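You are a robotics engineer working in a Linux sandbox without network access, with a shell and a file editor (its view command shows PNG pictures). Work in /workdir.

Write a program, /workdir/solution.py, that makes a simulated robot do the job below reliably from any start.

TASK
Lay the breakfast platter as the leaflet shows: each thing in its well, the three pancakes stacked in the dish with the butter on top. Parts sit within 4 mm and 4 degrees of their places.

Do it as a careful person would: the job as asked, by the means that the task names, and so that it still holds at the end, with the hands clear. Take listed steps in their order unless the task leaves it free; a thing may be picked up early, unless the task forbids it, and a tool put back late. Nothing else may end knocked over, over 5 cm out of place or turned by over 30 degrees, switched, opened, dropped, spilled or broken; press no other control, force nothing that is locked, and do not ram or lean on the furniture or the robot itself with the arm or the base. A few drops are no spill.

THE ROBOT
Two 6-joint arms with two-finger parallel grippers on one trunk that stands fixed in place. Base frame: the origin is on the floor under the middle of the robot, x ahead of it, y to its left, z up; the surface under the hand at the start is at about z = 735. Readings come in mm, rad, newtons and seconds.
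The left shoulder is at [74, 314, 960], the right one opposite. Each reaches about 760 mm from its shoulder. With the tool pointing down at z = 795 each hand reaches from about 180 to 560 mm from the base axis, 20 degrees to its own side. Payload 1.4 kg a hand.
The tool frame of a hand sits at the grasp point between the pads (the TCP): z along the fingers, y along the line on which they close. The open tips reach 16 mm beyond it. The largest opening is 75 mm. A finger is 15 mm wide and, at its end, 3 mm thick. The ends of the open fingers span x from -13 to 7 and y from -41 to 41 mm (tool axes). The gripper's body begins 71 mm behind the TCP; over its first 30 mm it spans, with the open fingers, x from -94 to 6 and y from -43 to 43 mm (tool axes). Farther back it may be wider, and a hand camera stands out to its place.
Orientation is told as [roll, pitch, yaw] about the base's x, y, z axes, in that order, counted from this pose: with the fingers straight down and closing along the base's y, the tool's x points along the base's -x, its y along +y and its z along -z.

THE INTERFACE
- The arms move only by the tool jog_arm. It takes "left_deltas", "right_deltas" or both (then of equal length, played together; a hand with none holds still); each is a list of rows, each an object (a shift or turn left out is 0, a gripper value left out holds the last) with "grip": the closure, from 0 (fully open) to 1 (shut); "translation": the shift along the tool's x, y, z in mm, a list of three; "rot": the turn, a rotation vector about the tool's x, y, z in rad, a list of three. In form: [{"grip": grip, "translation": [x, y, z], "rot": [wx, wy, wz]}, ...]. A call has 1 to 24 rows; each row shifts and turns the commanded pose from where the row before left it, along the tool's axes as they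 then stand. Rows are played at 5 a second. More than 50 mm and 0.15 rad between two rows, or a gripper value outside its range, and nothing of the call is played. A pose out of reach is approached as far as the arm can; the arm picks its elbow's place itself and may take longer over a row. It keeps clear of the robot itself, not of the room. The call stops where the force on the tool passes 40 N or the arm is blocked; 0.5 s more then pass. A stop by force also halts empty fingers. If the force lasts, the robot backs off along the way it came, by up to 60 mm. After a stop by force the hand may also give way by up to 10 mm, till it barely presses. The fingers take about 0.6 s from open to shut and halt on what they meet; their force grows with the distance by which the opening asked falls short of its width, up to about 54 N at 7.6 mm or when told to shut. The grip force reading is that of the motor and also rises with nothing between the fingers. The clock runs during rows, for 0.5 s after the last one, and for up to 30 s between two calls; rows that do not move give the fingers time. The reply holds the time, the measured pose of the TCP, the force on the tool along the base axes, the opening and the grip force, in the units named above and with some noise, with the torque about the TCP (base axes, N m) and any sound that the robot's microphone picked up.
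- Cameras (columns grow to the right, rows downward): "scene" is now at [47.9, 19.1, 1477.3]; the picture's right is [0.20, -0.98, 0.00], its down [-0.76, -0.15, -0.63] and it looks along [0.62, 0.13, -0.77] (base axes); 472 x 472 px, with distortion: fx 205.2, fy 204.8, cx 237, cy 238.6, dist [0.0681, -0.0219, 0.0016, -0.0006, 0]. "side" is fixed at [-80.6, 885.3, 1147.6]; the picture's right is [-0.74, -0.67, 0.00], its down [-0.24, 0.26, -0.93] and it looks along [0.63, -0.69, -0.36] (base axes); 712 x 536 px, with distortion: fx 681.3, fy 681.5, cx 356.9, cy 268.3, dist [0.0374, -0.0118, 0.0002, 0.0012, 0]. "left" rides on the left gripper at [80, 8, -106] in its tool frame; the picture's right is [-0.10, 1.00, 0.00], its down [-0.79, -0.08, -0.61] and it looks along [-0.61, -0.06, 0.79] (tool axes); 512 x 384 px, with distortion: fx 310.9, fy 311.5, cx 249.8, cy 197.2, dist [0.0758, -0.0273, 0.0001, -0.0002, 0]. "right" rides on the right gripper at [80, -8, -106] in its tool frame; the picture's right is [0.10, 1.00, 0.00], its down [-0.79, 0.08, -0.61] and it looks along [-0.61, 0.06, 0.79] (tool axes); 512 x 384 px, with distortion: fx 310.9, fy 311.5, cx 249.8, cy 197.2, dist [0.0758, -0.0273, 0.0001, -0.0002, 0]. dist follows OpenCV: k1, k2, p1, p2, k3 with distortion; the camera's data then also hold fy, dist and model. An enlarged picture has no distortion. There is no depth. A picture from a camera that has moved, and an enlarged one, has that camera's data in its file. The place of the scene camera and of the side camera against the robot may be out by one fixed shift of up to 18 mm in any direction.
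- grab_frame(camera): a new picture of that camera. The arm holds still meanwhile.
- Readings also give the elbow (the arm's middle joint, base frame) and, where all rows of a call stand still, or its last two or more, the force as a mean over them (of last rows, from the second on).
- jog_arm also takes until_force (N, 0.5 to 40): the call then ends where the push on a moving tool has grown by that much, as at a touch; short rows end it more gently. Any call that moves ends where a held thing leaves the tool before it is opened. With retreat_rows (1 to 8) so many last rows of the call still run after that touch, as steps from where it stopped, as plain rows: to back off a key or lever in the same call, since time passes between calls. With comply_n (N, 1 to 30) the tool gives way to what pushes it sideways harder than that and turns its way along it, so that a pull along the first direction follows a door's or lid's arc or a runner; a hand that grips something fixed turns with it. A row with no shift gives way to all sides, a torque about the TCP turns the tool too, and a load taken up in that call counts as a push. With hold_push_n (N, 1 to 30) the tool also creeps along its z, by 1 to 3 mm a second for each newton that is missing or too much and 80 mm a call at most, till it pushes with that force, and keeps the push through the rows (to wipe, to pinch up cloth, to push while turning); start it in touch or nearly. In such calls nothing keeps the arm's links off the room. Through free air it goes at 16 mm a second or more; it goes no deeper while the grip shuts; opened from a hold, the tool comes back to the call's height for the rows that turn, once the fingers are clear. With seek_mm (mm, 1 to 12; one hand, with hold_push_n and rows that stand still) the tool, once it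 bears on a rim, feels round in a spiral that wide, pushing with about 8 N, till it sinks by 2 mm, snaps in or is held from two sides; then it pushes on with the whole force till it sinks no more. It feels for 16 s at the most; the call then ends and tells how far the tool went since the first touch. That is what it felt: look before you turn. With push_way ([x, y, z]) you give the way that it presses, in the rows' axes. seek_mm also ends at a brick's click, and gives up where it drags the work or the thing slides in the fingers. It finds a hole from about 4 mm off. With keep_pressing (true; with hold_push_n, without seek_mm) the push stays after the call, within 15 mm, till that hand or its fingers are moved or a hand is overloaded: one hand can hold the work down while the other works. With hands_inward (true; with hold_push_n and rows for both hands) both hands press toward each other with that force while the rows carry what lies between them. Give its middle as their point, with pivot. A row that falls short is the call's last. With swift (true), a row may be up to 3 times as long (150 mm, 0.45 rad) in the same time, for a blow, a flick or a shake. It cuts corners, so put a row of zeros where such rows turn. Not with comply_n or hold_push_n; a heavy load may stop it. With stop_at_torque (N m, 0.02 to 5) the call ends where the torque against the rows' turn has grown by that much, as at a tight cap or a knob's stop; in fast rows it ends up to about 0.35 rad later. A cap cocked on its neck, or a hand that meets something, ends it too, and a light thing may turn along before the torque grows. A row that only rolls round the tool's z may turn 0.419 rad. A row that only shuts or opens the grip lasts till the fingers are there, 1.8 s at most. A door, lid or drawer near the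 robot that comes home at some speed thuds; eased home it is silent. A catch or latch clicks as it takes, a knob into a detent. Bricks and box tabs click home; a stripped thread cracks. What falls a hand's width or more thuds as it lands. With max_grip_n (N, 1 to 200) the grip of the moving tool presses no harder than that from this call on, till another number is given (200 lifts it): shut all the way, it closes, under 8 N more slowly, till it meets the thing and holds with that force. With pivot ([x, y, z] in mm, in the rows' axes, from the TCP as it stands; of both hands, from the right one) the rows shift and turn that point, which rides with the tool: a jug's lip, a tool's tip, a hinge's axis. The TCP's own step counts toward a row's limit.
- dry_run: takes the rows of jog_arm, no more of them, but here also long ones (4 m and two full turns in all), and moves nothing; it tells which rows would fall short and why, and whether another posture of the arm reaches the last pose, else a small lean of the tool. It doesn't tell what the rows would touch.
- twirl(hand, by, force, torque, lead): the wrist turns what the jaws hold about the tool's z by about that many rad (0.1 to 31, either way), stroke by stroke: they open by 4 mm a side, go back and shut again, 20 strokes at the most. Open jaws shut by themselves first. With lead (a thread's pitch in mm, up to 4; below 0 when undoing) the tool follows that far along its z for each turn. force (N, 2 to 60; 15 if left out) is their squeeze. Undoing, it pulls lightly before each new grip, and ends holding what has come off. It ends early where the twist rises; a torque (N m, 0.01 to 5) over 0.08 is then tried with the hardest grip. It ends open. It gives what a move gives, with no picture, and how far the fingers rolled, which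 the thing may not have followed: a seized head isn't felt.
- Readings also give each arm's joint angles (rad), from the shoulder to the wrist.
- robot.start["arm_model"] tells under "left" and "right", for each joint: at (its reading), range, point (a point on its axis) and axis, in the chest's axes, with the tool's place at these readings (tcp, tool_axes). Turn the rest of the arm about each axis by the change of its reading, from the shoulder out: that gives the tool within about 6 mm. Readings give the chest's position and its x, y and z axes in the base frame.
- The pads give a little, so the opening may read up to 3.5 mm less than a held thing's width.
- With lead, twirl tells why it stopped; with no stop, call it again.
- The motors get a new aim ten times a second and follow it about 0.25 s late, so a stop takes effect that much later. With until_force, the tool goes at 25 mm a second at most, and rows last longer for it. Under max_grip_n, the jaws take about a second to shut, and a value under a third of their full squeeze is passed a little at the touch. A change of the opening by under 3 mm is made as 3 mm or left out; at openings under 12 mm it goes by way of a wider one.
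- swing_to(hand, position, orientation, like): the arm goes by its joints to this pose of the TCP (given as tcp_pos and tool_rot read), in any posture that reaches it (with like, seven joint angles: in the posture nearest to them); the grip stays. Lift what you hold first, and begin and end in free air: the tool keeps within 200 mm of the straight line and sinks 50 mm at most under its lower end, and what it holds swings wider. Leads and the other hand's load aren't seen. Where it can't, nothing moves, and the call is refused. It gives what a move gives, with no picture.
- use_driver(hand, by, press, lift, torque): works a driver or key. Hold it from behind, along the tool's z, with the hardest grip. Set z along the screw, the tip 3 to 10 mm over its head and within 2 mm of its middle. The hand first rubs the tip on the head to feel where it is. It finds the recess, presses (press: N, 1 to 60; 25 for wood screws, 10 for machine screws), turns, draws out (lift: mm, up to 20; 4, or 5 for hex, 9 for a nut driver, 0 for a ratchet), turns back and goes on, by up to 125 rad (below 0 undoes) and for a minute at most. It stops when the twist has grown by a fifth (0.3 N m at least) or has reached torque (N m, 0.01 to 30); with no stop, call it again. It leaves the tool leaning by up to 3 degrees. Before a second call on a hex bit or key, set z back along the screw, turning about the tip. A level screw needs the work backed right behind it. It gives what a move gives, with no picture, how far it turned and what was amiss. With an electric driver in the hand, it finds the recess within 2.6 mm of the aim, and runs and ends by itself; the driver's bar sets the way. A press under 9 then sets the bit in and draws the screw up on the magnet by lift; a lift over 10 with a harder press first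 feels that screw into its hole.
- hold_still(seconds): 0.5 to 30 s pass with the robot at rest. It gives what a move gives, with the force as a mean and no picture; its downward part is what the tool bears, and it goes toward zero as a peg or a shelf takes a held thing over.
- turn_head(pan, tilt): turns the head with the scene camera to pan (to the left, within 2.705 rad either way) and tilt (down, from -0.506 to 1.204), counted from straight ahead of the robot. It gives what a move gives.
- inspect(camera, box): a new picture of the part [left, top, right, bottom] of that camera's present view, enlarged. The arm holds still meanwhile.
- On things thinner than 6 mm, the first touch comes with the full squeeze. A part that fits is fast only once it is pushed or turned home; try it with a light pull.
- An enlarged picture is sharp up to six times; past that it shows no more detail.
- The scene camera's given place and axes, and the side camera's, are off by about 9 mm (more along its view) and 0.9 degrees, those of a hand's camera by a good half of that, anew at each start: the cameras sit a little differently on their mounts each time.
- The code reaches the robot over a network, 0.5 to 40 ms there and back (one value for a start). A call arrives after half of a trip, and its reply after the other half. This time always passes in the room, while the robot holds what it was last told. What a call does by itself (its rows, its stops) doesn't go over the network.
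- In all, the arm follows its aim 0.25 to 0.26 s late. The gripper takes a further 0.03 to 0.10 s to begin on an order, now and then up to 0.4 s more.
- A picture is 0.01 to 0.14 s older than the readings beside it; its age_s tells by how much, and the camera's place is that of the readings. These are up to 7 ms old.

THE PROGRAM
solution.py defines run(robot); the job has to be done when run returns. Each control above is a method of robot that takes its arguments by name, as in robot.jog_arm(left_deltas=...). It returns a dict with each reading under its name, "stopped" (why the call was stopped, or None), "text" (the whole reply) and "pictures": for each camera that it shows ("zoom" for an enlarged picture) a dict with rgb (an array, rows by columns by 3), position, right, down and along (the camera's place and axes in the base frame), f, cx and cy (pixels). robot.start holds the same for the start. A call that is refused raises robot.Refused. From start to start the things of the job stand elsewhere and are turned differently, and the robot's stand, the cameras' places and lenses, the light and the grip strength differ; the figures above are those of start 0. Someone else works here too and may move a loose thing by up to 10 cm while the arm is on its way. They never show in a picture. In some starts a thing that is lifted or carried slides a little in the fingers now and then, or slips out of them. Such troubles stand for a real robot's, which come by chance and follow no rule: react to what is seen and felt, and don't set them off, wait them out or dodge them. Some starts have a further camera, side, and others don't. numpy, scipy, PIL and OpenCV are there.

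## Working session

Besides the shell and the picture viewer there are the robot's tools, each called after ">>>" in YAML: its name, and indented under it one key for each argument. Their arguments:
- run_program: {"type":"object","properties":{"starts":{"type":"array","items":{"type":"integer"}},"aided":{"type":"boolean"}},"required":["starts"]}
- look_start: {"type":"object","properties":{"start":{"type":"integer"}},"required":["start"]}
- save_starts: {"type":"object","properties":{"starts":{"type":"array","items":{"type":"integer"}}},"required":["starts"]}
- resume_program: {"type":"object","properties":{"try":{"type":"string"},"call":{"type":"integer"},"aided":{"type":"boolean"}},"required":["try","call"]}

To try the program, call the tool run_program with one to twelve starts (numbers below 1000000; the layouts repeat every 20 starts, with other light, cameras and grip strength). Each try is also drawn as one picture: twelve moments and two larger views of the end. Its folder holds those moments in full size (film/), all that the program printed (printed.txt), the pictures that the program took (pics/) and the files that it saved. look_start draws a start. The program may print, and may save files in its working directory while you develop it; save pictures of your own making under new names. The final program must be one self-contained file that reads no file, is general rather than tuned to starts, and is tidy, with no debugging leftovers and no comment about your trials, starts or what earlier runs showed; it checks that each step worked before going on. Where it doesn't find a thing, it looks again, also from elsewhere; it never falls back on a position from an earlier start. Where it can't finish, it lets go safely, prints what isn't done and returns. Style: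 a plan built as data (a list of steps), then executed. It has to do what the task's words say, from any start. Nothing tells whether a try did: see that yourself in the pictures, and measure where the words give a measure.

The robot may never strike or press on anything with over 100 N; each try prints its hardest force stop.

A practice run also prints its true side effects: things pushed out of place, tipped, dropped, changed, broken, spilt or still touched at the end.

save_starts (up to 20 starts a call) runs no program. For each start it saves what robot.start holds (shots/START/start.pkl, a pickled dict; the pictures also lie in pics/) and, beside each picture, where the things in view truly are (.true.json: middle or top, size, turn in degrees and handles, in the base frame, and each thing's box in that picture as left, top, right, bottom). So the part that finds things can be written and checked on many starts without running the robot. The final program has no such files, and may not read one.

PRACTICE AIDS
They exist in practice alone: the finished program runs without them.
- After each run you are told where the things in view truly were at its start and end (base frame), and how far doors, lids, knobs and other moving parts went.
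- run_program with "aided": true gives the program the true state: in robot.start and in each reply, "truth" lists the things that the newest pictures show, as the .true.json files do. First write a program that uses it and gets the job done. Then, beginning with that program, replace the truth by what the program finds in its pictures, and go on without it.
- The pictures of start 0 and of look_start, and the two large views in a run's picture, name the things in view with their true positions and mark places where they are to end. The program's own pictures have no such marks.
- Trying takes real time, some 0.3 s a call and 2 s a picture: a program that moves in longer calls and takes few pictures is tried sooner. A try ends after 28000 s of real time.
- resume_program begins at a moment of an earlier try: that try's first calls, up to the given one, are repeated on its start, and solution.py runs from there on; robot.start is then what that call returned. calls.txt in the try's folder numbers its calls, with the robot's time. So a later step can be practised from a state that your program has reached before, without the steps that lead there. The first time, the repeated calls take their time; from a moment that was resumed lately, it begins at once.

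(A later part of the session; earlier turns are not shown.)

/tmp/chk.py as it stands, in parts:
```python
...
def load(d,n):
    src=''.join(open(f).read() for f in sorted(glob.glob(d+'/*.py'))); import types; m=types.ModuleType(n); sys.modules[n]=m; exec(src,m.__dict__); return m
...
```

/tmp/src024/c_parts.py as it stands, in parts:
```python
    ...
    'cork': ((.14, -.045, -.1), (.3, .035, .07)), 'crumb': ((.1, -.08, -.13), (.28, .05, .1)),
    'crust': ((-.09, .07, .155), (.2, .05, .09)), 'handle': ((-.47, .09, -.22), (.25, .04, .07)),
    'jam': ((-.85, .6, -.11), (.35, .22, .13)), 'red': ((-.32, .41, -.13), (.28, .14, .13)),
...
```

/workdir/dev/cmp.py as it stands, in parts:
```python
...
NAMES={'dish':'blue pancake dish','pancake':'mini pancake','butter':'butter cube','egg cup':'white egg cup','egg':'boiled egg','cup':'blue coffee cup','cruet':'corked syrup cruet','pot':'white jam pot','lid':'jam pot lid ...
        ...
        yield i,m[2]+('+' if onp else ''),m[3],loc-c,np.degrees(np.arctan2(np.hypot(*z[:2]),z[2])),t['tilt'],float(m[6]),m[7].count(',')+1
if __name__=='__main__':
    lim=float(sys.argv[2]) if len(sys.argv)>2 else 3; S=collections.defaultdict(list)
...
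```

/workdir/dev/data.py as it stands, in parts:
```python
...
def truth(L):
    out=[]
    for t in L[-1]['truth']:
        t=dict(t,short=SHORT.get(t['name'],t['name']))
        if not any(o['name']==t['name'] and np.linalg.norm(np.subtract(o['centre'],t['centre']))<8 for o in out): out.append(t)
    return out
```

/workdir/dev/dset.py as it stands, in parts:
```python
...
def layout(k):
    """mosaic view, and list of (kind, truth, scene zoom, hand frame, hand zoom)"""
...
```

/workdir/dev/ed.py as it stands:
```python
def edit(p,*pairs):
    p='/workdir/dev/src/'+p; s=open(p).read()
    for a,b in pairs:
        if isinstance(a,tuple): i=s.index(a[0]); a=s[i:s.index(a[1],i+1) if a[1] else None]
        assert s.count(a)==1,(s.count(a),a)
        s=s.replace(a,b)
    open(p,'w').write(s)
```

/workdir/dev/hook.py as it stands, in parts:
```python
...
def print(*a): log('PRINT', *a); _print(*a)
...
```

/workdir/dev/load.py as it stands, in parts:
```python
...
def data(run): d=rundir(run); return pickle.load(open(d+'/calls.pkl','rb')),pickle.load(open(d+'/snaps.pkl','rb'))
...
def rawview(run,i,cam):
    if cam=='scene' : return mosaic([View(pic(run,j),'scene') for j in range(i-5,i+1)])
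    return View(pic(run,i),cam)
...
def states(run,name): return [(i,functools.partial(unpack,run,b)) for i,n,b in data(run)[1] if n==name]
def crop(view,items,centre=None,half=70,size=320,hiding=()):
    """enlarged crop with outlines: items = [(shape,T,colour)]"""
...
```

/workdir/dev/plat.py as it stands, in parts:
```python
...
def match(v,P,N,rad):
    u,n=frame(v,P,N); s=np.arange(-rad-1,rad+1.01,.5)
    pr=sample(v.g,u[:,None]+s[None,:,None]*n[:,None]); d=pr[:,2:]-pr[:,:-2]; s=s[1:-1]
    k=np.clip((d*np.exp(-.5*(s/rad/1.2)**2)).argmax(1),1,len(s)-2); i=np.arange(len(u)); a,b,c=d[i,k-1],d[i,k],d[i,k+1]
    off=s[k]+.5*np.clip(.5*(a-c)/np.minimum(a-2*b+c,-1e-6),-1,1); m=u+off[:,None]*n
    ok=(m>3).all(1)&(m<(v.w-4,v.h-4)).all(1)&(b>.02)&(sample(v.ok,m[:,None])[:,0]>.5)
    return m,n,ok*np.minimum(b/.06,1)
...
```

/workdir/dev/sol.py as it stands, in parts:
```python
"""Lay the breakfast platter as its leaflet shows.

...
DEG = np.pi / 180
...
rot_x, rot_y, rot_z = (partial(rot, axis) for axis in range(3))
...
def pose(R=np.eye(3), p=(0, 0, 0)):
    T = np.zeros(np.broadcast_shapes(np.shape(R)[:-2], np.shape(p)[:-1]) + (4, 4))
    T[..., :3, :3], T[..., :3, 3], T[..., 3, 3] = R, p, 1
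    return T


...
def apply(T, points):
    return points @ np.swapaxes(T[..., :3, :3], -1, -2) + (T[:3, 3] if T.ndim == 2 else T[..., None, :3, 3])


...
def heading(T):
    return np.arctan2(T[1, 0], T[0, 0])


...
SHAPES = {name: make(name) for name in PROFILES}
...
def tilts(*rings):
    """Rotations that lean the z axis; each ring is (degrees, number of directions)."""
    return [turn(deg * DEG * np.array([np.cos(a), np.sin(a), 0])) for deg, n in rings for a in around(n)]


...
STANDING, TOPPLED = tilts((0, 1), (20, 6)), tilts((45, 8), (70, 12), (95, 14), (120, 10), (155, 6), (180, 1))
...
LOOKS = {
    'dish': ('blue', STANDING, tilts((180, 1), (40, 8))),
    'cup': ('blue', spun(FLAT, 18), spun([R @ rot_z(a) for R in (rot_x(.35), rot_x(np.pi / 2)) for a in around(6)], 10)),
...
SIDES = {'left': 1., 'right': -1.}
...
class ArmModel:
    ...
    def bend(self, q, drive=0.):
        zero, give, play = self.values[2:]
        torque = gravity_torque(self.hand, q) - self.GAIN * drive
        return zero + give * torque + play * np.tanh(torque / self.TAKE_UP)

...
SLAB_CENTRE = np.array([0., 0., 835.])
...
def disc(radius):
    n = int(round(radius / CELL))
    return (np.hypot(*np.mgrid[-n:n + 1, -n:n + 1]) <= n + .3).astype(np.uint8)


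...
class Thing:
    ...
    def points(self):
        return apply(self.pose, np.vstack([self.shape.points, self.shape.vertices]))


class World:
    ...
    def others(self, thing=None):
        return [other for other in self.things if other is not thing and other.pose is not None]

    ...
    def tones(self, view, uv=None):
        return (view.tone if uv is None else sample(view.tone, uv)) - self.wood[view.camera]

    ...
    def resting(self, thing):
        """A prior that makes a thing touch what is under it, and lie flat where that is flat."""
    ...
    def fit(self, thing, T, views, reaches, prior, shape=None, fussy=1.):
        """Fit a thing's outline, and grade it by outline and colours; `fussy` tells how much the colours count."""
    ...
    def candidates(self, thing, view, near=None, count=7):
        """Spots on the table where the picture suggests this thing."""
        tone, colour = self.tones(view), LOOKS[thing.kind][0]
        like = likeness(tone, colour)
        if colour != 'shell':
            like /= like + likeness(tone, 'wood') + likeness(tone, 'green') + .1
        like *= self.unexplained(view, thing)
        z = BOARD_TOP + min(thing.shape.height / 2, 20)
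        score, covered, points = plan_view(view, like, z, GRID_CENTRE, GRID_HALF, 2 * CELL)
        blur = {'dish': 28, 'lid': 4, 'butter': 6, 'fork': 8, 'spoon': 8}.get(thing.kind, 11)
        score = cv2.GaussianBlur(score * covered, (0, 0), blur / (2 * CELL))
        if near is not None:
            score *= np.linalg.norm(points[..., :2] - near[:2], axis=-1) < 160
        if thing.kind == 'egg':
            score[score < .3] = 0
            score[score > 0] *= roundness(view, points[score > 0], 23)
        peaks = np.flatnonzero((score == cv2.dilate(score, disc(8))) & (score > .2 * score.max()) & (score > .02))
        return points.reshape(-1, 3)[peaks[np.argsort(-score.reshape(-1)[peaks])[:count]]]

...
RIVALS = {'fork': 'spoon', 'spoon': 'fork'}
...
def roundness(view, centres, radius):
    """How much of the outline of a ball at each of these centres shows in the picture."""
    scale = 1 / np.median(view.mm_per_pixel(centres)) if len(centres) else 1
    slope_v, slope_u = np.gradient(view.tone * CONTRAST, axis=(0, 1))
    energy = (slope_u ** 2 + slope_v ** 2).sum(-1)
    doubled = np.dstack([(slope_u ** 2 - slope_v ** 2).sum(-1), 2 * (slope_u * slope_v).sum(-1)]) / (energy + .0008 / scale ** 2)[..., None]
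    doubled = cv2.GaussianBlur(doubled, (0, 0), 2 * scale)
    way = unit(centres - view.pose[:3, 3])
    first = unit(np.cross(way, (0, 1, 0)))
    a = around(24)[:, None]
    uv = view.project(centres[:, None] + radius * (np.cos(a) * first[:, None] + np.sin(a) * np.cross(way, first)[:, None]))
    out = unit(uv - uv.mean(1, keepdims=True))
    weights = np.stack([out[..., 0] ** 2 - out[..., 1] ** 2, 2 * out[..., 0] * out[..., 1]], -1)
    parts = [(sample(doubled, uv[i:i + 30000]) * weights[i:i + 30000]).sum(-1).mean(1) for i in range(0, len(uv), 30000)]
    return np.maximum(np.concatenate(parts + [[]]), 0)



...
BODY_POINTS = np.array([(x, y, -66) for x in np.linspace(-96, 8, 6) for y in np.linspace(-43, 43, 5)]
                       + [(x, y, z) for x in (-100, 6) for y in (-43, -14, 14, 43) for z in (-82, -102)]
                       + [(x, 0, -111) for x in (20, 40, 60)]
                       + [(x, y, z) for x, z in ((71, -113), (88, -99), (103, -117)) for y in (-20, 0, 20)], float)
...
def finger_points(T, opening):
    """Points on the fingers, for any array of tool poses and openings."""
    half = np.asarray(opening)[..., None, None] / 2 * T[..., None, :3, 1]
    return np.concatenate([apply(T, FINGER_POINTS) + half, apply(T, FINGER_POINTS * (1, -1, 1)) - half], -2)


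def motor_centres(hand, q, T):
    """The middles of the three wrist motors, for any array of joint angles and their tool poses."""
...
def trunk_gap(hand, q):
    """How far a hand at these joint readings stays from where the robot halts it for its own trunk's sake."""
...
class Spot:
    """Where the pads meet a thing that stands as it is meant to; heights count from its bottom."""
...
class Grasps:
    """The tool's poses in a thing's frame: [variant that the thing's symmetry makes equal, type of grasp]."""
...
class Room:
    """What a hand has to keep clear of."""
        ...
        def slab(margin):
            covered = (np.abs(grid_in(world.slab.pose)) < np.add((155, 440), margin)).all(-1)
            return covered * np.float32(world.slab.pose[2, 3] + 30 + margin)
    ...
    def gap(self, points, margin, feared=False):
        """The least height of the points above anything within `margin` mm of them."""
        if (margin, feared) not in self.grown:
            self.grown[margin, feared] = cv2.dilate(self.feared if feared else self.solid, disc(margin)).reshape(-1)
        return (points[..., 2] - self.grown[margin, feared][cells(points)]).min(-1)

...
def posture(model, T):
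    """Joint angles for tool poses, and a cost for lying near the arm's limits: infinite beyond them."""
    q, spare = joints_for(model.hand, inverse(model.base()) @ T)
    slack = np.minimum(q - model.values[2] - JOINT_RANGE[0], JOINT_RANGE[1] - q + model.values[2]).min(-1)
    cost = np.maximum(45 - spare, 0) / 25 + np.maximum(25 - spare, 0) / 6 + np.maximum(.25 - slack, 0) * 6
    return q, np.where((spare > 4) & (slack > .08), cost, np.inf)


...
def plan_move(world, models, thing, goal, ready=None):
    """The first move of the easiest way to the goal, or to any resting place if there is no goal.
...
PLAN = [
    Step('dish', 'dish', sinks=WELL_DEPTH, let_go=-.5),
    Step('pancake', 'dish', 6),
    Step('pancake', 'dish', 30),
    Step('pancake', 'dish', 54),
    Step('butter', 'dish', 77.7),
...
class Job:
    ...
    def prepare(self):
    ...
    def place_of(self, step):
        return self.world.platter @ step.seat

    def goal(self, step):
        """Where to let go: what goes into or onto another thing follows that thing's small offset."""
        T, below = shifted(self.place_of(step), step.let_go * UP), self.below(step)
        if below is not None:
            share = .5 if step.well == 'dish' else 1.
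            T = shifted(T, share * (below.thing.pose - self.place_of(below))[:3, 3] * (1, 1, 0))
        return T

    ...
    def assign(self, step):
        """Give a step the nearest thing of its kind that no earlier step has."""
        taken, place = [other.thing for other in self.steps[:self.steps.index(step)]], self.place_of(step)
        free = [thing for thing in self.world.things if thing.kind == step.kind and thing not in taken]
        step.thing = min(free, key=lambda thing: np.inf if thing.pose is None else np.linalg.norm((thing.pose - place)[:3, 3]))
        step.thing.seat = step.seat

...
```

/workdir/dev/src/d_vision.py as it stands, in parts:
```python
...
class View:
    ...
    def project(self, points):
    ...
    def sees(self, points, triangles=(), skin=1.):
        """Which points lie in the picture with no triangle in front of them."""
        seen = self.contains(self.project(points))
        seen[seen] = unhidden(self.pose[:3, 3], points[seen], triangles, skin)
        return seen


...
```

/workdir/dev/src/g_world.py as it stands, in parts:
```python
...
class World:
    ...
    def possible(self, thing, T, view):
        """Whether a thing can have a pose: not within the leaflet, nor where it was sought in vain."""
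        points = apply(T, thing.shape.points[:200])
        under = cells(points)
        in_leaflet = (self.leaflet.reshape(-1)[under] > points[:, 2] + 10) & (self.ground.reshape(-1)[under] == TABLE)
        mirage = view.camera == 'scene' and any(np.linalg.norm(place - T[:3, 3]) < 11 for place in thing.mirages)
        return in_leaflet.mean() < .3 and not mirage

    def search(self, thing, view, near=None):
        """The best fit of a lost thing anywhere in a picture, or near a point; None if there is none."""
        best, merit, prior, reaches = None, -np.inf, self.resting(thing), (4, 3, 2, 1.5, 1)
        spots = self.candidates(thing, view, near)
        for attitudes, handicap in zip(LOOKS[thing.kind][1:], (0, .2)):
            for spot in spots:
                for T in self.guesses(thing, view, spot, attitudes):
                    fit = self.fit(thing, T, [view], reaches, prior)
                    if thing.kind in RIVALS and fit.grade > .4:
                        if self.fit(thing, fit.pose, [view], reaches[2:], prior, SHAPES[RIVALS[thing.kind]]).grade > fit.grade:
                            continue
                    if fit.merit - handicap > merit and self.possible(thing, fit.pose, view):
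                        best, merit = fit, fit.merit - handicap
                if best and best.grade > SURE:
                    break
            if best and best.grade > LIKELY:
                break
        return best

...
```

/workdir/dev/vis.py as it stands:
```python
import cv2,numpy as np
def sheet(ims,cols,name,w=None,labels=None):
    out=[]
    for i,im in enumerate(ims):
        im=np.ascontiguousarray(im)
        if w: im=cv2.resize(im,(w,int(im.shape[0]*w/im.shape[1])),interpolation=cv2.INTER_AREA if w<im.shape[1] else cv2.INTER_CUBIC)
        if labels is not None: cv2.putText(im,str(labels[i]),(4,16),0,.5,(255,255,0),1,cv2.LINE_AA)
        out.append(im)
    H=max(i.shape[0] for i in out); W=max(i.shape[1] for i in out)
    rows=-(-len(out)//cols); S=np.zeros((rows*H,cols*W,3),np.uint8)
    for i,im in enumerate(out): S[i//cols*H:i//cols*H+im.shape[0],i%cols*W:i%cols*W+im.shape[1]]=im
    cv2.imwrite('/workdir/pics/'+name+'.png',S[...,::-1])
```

```bash
cd /workdir/dev; cat > sc1.py <<'EOF'
"""python sc1.py 0 1 024_7 ... : first survey against truth"""
import load,dset,sol,sys,pickle,time,numpy as np,vis
from sol import *
from cmp import NAMES
KIND={v:k for k,v in NAMES.items()}
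def case(k):
    if '_' in k:
        (start,calls),_=load.data(k); i=min(i for i,f in load.states(k,'spot')); M=load.rawview(k,i,'scene'); tr=load.data(k)[0][1][i-1][2].get('truth')
        T={}
        for c in calls[:i]:
            for t in c[2].get('truth') or []: T[t['name'],tuple(np.round(np.array(t['centre'])/15))]=t
        tr=list(T.values())
    else:
        M,things,L=dset.layout(int(k)); tr=dset.truth(L)
    return M,tr
class R:
    def turn_head(s,**k): pass
def build(k):
    M,tr=case(k); M.pose=M.told
    job=Job.__new__(Job); job.robot=R(); job.world=None; job.head=np.eye(4); job.steps=[replace(s) for s in PLAN]; job.models={}
    job.overview=lambda: M; job.calibrate=lambda a: None; job.use=lambda h: None; fits={}
    sol.log=lambda *a: fits.setdefault(a[1],[]).append(a[2]) if a[0]=='spot' else None
    import warnings; warnings.simplefilter('ignore')
    try: job.prepare()
    except Exception as e:
        if job.world is None or not job.world.things: raise
    job.world.slab.pose=pose(p=SLAB_CENTRE)
    return job,M,tr,fits
if __name__=='__main__':
  ims=[];labels=[]
  for k in sys.argv[2:]:
    t0=time.time(); job,M,tr,fits=build(k); w=job.world; P=[t for t in tr if t['name']=='breakfast platter'][0]; Rz=rot_z(np.radians(P['yaw']+90)); out=[]
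    for th in w.things:
        f=fits[th.kind].pop(0)
        if th.pose is None: out.append(f'{th.kind} LOST {f and round(f.grade,2)}'); continue
        loc=w.platter[:3,:3].T@(th.pose[:3,3]-np.r_[w.platter[:2,3],0])
        d,t=min(((np.linalg.norm(Rz.T@(np.array(t['centre'])-np.r_[P['centre'][:2],0])-loc),t) for t in tr if KIND.get(t['name'])==th.kind),key=lambda x:x[0])
        tilt=np.degrees(np.arccos(th.pose[2,2])); bad=d>(18 if th.kind=='cup' else 12) or (th.kind not in('napkin','egg') and abs(tilt-(t['tilt'] if th.kind!='pancake' else min(t['tilt'],180-t['tilt'])))>14)
        if bad or f.grade<.6: out.append('%s d%.0f tilt %.0f/%d g%.2f con%.2f%s'%(th.kind,d,tilt,t['tilt'],f.grade,f.contrast,' BAD'*int(bad)))
        if bad: ims.append(load.crop(M,[(th.shape,th.pose,(255,0,0))],half=80,size=300)); labels.append(k)
    print(k,'%.0fs'%(time.time()-t0),'; '.join(out),flush=True)
  if ims: vis.sheet(ims,6,sys.argv[1],labels=labels)
EOF
python - <<'EOF'
from ed import edit
edit('g_world.py',
("            score[score < .3] = 0\n            score[score > 0] *= roundness(view, points[score > 0], 23)\n",
 "            score[score < .12] = 0\n            score[score > 0] = score[score > 0] ** .5 * roundness(view, points[score > 0], 23)\n"),
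("    doubled = cv2.GaussianBlur(doubled, (0, 0), 2 * scale)\n","    doubled = cv2.GaussianBlur(doubled * (cv2.dilate(view.taken, disc(4)) == 0)[..., None], (0, 0), 2 * scale)\n"))
edit('c_parts.py',("'dish': ('blue', STANDING, tilts((180, 1), (40, 8))),","'dish': ('blue', tilts((0, 1), (10, 6)), tilts((20, 8), (40, 8))),"))
EOF
bash build.sh; (python sc1.py sca 024_0 024_7 024_2 024_4 0 1 2 3 4 5 6 7 8 9 > /tmp/a.txt 2>&1 & python sc1.py scb 024_5 024_9 024_13 024_15 10 11 12 13 14 15 16 17 18 19 > /tmp/b.txt 2>&1; wait; cat /tmp/a.txt /tmp/b.txt)
```

```text
024_0 28s 
024_7 19s butter LOST 0.18
024_2 19s 
024_4 16s 
0 30s 
1 13s 
2 26s 
3 25s 
4 17s 
5 20s 
6 23s egg d20 tilt 94/0 g0.89 con0.39 BAD
7 22s butter LOST 0.18
8 37s 
9 21s 
024_5 20s 
024_9 26s 
024_13 18s 
024_15 23s 
10 34s cup d10 tilt 0/0 g0.57 con0.42; spoon d175 tilt 90/0 g0.63 con0.33 BAD; fork LOST 0.1; egg d20 tilt 110/0 g0.87 con0.43 BAD
11 20s 
12 16s 
13 18s 
14 25s 
15 20s 
16 18s 
17 21s 
18 25s 
19 32s fork LOST 0.46; egg d17 tilt 91/0 g0.76 con0.44 BAD
```

```bash
cd /workdir/dev; cat > sc2.py <<'EOF'
from sc1 import *
ims=[];labels=[]
for k,kinds in (('10',('spoon','fork','egg')),('19',('fork','egg')),('6',('egg',)),('7',('butter',))):
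    job,M,tr,fits=build(k); w=job.world; P=[t for t in tr if t['name']=='breakfast platter'][0]; Rz=rot_z(np.radians(P['yaw']+90))
    for kind in kinds:
        t=[t for t in tr if KIND.get(t['name'])==kind][0]; c=apply(w.platter,Rz.T@(np.array(t['centre'])-np.r_[P['centre'][:2],750]))
        th=[x for x in w.things if x.kind==kind][0]; print(k,kind,t['centre'],t['yaw'],t['tilt'],th.pose is not None and th.pose[:3,3].round())
        ims.append(load.crop(M,[(x.shape,x.pose,(255,0,0)) for x in w.others() if x.kind in kinds],centre=c,half=110 if kind in RIVALS else 60,size=380)); labels.append(f'{k} {kind}')
vis.sheet(ims,4,'sc2',labels=labels)
EOF
python sc2.py
```

```text
10 spoon [186.0, -468.0, 751.0] -178.0 0 [ 258. -348.  757.]
10 fork [279.0, -322.0, 751.0] -92.0 0 False
10 egg [436.0, 192.0, 770.0] -1.0 0 [432. 166. 754.]
19 fork [333.0, -275.0, 751.0] -88.0 0 False
19 egg [513.0, 275.0, 774.0] -90.0 0 [549. 285. 761.]
6 egg [562.0, 219.0, 774.0] -93.0 0 [554. 228. 758.]
7 butter [183.0, 286.0, 747.0] -173.0 21 False
```

View /workdir/pics/sc2.png

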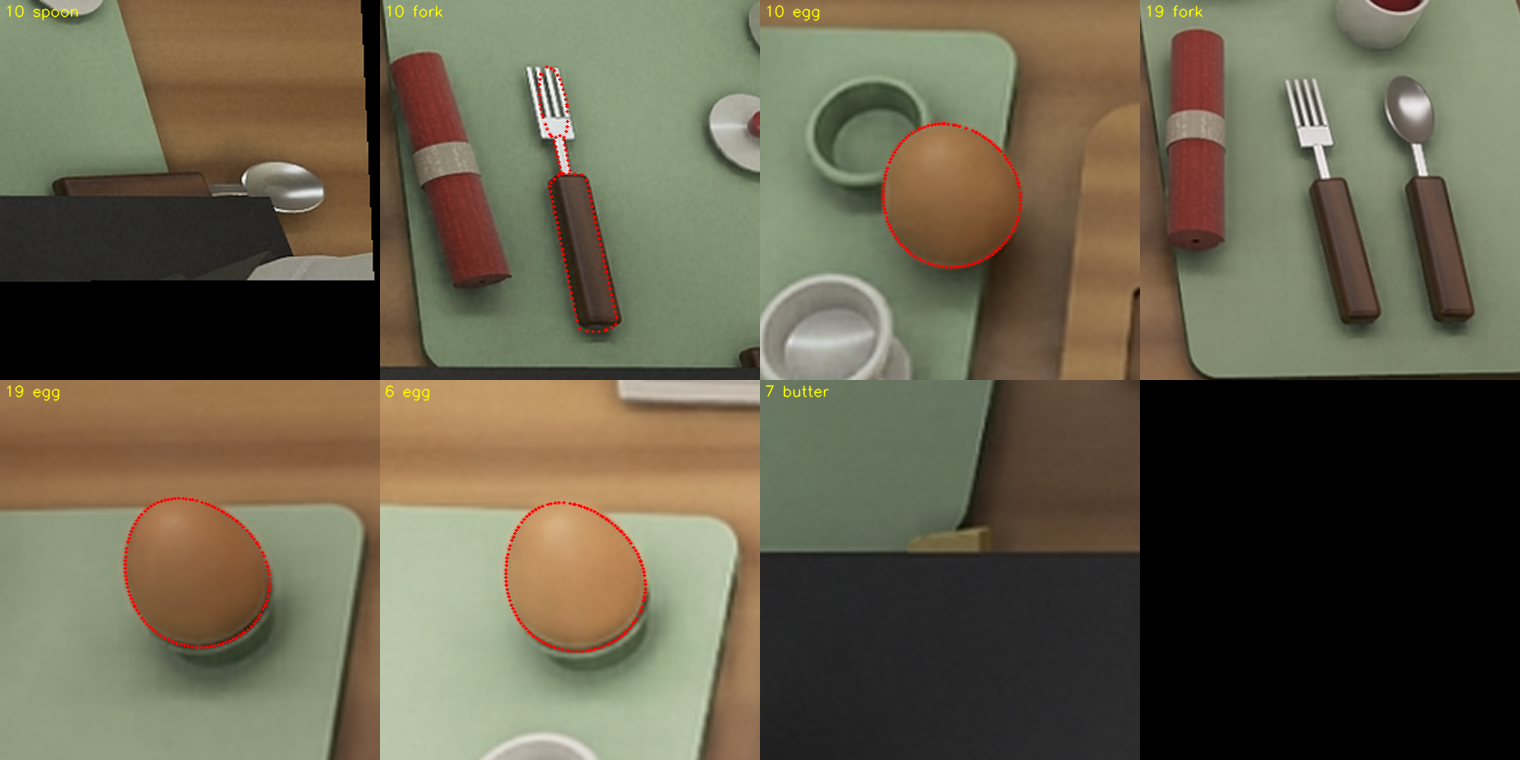

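```bash
cd /workdir/dev; cat > sc3.py <<'EOF'
from sc1 import *
for k in ('19','10','1','8'):
    job,M,tr,fits=build(k); w=job.world; P=[t for t in tr if t['name']=='breakfast platter'][0]; Rz=rot_z(np.radians(P['yaw']+90))
    for kind in ('fork','spoon'):
        t=[t for t in tr if KIND.get(t['name'])==kind][0]; c=apply(w.platter,Rz.T@(np.array(t['centre'])-np.r_[P['centre'][:2],750]))
        th=[x for x in w.things if x.kind==kind][0]
        T=pose(rot_z(np.radians(t['yaw']-P['yaw'])+heading(w.platter)),c)
        if k=='10':
            for x in w.things:
                if x.kind in RIVALS: x.pose=None
        for sh in (kind,RIVALS[kind]):
            f=w.fit(th,T,[M],(6,4,3,2,1.5,1),w.resting(th),SHAPES[sh])
            S=SHAPES[sh]; pts=apply(f.pose,S.points[:600]); col=S.colours[S.point_face[:600]]; seen=M.sees(pts,[apply(f.pose,S.vertices)[S.faces]]); tone=w.tones(M,M.project(pts))
            print(k,kind,'as',sh,'g%.2f m%.2f col%.2f con%.2f'%(f.grade,f.match[0],f.colour,f.contrast),*[(c,np.median(tone[seen&(col==c)],0).round(2)) for c in ('handle','steel')] if sh==kind else '')
EOF
python sc3.py
```

```text
19 fork as fork g0.73 m0.97 col0.34 con0.46 ('handle', array([-0.48,  0.03, -0.22], dtype=float32)) ('steel', array([ 0.42, -0.02, -0.44], dtype=float32))
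19 fork as spoon g0.49 m0.77 col0.29 con0.38
19 spoon as spoon g0.65 m0.92 col0.32 con0.44 ('handle', array([-0.57,  0.01, -0.2 ], dtype=float32)) ('steel', array([ 0.01, -0.  , -0.4 ], dtype=float32))
19 spoon as fork g0.40 m0.51 col0.35 con0.26
10 fork as fork g0.81 m0.97 col0.38 con0.47 ('handle', array([-0.55,  0.03, -0.19], dtype=float32)) ('steel', array([ 0.48, -0.01, -0.46], dtype=float32))
10 fork as spoon g0.51 m0.75 col0.31 con0.38
10 spoon as spoon g0.45 m0.86 col0.24 con0.48 ('handle', array([-0.79,  0.02, -0.4 ], dtype=float32)) ('steel', array([-0.03, -0.01, -0.32], dtype=float32))
10 spoon as fork g0.20 m0.33 col0.28 con0.11
1 fork as fork g0.96 m0.98 col0.44 con0.43 ('handle', array([-0.45,  0.05, -0.23], dtype=float32)) ('steel', array([ 0.34,  0.01, -0.44], dtype=float32))
1 fork as spoon g0.60 m0.76 col0.36 con0.35
1 spoon as spoon g0.89 m0.94 col0.42 con0.44 ('handle', array([-0.52,  0.04, -0.2 ], dtype=float32)) ('steel', array([ 0.1 ,  0.02, -0.43], dtype=float32))
1 spoon as fork g0.55 m0.55 col0.45 con0.25
8 fork as fork g0.73 m0.99 col0.34 con0.47 ('handle', array([-0.43,  0.03, -0.24], dtype=float32)) ('steel', array([ 0.44, -0.01, -0.44], dtype=float32))
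8 fork as spoon g0.46 m0.76 col0.27 con0.36
8 spoon as spoon g0.66 m0.93 col0.32 con0.42 ('handle', array([-0.54,  0.02, -0.22], dtype=float32)) ('steel', array([ 0.1 , -0.01, -0.4 ], dtype=float32))
8 spoon as fork g0.40 m0.53 col0.34 con0.25
```

```bash
cd /workdir/dev; python - <<'EOF'
from ed import edit
edit('c_parts.py',("'handle': ((-.47, .09, -.22), (.25, .04, .07))","'handle': ((-.5, .06, -.22), (.25, .05, .07))"))
edit('g_world.py',
('''                    if thing.kind in RIVALS and fit.grade > .4:
                        if self.fit(thing, fit.pose, [view], reaches[2:], prior, SHAPES[RIVALS[thing.kind]]).grade > fit.grade:
                            continue
                    if fit.merit - handicap > merit and self.possible(thing, fit.pose, view):
''','''                    if fit.merit - handicap > merit and self.possible(thing, fit.pose, view) and not self.is_rival(thing, fit, view):
'''),
('''    def search(self, thing, view, near=None):''','''    def is_rival(self, thing, fit, view):
        """Whether what was taken for the fork is rather the spoon, or the other way round."""
        starts = (fit.pose, pose(rot_z(heading(fit.pose)), fit.pose[:3, 3])) if thing.kind in RIVALS else ()
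        return any(self.fit(thing, T, [view], (3, 2, 1.5, 1), self.resting(thing), SHAPES[RIVALS[thing.kind]]).match[0] > fit.match[0]
                   for T in starts)

    def search(self, thing, view, near=None):'''))
EOF
bash build.sh; (python sc1.py sca 10 19 8 4 5 > /tmp/a.txt 2>&1 & 
cat > sp4.py <<'EOF'
from load import *
for run in ('024_4','024_7','024_15','024_13'):
    job,(thing,step)=[a for a in (f() for i,f in states(run,'approach')) if a[1][1].kind=='spoon'][0]; w=job.world; w.failures=[]
    for s in job.steps:
        job.assign(s)
        if s.kind not in RIVALS: s.thing.pose=job.place_of(s)
    print(run,w.platter[:3,3].round(),np.degrees(heading(w.platter)).round())
    for s in job.steps[-2:]:
        row=[]
        for dx,dy,dz,roll in((4,0,0,0),(-4,0,0,0),(0,1.3,2.2,15),(0,-1.3,2.2,-15),(-10,0,3.5,0),(-10,1,4,15),(10,0,3,0),(0,8,5,0),(0,-8,5,0)):
            s.thing.pose=job.place_of(s)@pose(rot_x(roll*DEG),(dx,dy,dz))
            try: m=plan_move(w,job.models,s.thing,job.goal(s)); row.append('%s%.0f%s'%(m.hand[0],m.cost,'' if m.final else '*'))
            except Hopeless: row.append('NONE')
        print('  ',s.kind,row); s.thing.pose=job.place_of(s)
EOF
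python sp4.py; wait; cat /tmp/a.txt)
```

```text
024_4 [372.  56. 750.] -1.0
   spoon ['l14', 'l14', 'r23*', 'l20*', 'l8', 'l11', 'l8', 'l8', 'l7']
   fork ['l3', 'l3', 'l5', 'l5', 'l2', 'l5', 'l2', 'l2', 'l2']
024_7 [358.  62. 750.] 1.0
   spoon ['r21*', 'NONE', 'NONE', 'r24*', 'l11', 'l14', 'l10', 'l11', 'l10']
   fork ['l3', 'l3', 'l6', 'l6', 'l2', 'l5', 'l2', 'l2', 'l2']
024_15 [344. -35. 750.] -2.0
   spoon ['r20*', 'NONE', 'NONE', 'NONE', 'r11', 'r15', 'l10', 'l11', 'r10']
   fork ['l3', 'l3', 'l6', 'l5', 'l2', 'l5', 'l3', 'l2', 'l3']
024_13 [512.  87. 750.] 0.0
   spoon ['l7', 'l6', 'l9', 'l9', 'l5', 'l8', 'l7', 'l5', 'l7']
   fork ['l2', 'l2', 'l4', 'l4', 'l1', 'l4', 'l1', 'l1', 'l1']
10 29s cup d10 tilt 0/0 g0.57 con0.42; spoon LOST 0.33; egg d20 tilt 110/0 g0.87 con0.43 BAD
19 23s egg d17 tilt 91/0 g0.76 con0.44 BAD
8 27s 
4 15s 
5 23s 
```

```bash
cd /workdir/dev; cat > sp5.py <<'EOF'
from load import *
for run in ('024_7','024_15'):
    job,(thing,step)=[a for a in (f() for i,f in states(run,'approach')) if a[1][1].kind=='spoon'][0]; w=job.world; w.failures=[]
    for s in job.steps:
        job.assign(s)
        if s.kind not in RIVALS: s.thing.pose=job.place_of(s)
    s=job.steps[-2]; s.thing.pose=job.place_of(s); room=Room(w,s.thing)
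    print(run,w.platter[:3,3].round())
    for name,width,x,tips,depth in (('neck',4.9,19.5,3,4),('neck',4.9,25,3,4),('front',19.2,3.5,5.5,8),('mid',19.2,-10,5.5,8),('end',19.2,-67,5.5,8),('bowl',28,53,5.5,4)):
      for yaw in (0,180):
        for hand in SIDES:
            best=None
            for lean in (0,-10,10,-20,20):
              tb=Grasps('spoon',30,1,[Spot(width,tips+3.5,tips,x,yaw=yaw,depth=depth,lean=lean,pitches=range(-60,61,4))]); T=(s.thing.pose@tb.poses)[0]; m=job.models[hand]
              q,c=posture(m,T)
              G=np.stack([room.gap(finger_points(T,width+7),0),room.gap(apply(T,BODY_POINTS),6)-2,room.gap(motor_centres(hand,q,T),36)-42,trunk_gap(hand,q-m.bend(q))],1)
              sl=np.where(np.isfinite(c),G.min(1),-99); k=sl.argmax()
              if sl[k]>-99 and (best is None or (sl[k]>best[0]+1 and best[0]<1)): best=(sl[k],lean,-60+4*k,G[k].round(),c[k].round(1),(sl>.8).sum())
            if best: print('  ',name,x,'yaw',yaw,hand,'slack %.0f lean %d pitch %d'%best[:3],*best[3:])
EOF
python sp5.py
```

```text
024_7 [358.  62. 750.]
   neck 19.5 yaw 0 left slack -0 lean -10 pitch -28 [-0. 21. 65. 34.] 0.0 0
   neck 19.5 yaw 0 right slack -0 lean -10 pitch -28 [-0. 21. 64. 40.] 0.0 0
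   neck 25 yaw 0 left slack 1 lean 10 pitch -16 [ 1. 12. 76. 56.] 0.0 1
   neck 25 yaw 0 right slack 1 lean 10 pitch -16 [ 1. 12. 89. 63.] 0.0 1
   front 3.5 yaw 0 left slack -3 lean 0 pitch -4 [-3.  2. 69. 59.] 0.0 0
   front 3.5 yaw 0 right slack -3 lean 0 pitch -4 [-3.  2. 62. 68.] 0.0 0
   mid -10 yaw 0 left slack -0 lean -20 pitch -48 [ -0.   5. 109.  16.] 0.0 0
   mid -10 yaw 0 right slack -0 lean -20 pitch -48 [ -0.   5. 102.  15.] 0.0 0
   end -67 yaw 0 left slack -2 lean -10 pitch 0 [-2. 33. 65.  4.] 0.0 0
   end -67 yaw 0 right slack -2 lean -10 pitch -4 [-2.  6. 46.  3.] 0.0 0
   end -67 yaw 180 left slack -37 lean 20 pitch 8 [ -5. -37. 110. -16.] 0.9 0
   end -67 yaw 180 right slack -91 lean -20 pitch 20 [ -0. -91. -11. -18.] 1.0 0
   bowl 53 yaw 0 left slack 0 lean 0 pitch -36 [ 0. 10. 82. 60.] 0.0 0
   bowl 53 yaw 0 right slack 0 lean 0 pitch -36 [ 0. 10. 82. 66.] 0.0 0
024_15 [344. -35. 750.]
   neck 19.5 yaw 0 left slack 1 lean 10 pitch -28 [ 1. 15. 84. 12.] 0.2 1
   neck 19.5 yaw 0 right slack 1 lean 10 pitch -28 [ 1. 15. 84. 13.] 0.0 1
   neck 19.5 yaw 180 left slack -19 lean -20 pitch 32 [ -3. -19.  30. -11.] 1.0 0
   neck 25 yaw 0 left slack 1 lean 10 pitch -20 [ 1. 10. 88. 28.] 1.8 2
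   neck 25 yaw 0 right slack 1 lean 10 pitch -20 [ 1. 10. 88. 29.] 0.0 2
   neck 25 yaw 180 left slack -22 lean -20 pitch 36 [-12. -22.  20. -16.] 1.0 0
   front 3.5 yaw 0 left slack -2 lean -10 pitch -16 [-2.  7. 72. 16.] 0.0 0
   front 3.5 yaw 0 right slack -2 lean -10 pitch -16 [-2.  7. 72. 14.] 0.0 0
   front 3.5 yaw 180 left slack -13 lean -20 pitch 24 [ -4. -13.  50.   2.] 1.0 0
   mid -10 yaw 0 left slack -1 lean -10 pitch -8 [-1.  6. 72. 18.] 0.0 0
   mid -10 yaw 0 right slack -1 lean -10 pitch -8 [-1.  6. 72. 13.] 0.0 0
   mid -10 yaw 180 left slack -12 lean -20 pitch 20 [ -4. -12.  58.   1.] 0.9 0
   end -67 yaw 0 left slack -2 lean -10 pitch 4 [-2. -2. 62.  0.] 0.0 0
   end -67 yaw 0 right slack -4 lean -10 pitch 4 [-2. -2. 49. -4.] 0.0 0
   end -67 yaw 180 left slack -46 lean 0 pitch -4 [-46. -29.  88. -16.] 1.0 0
   end -67 yaw 180 right slack -75 lean -20 pitch 4 [-75. -62.  11. -16.] 0.9 0
   bowl 53 yaw 0 left slack 0 lean 0 pitch -44 [ 0.  3. 71. 37.] 0.0 0
   bowl 53 yaw 0 right slack 0 lean 0 pitch -44 [ 0.  3. 71. 40.] 0.0 0
```

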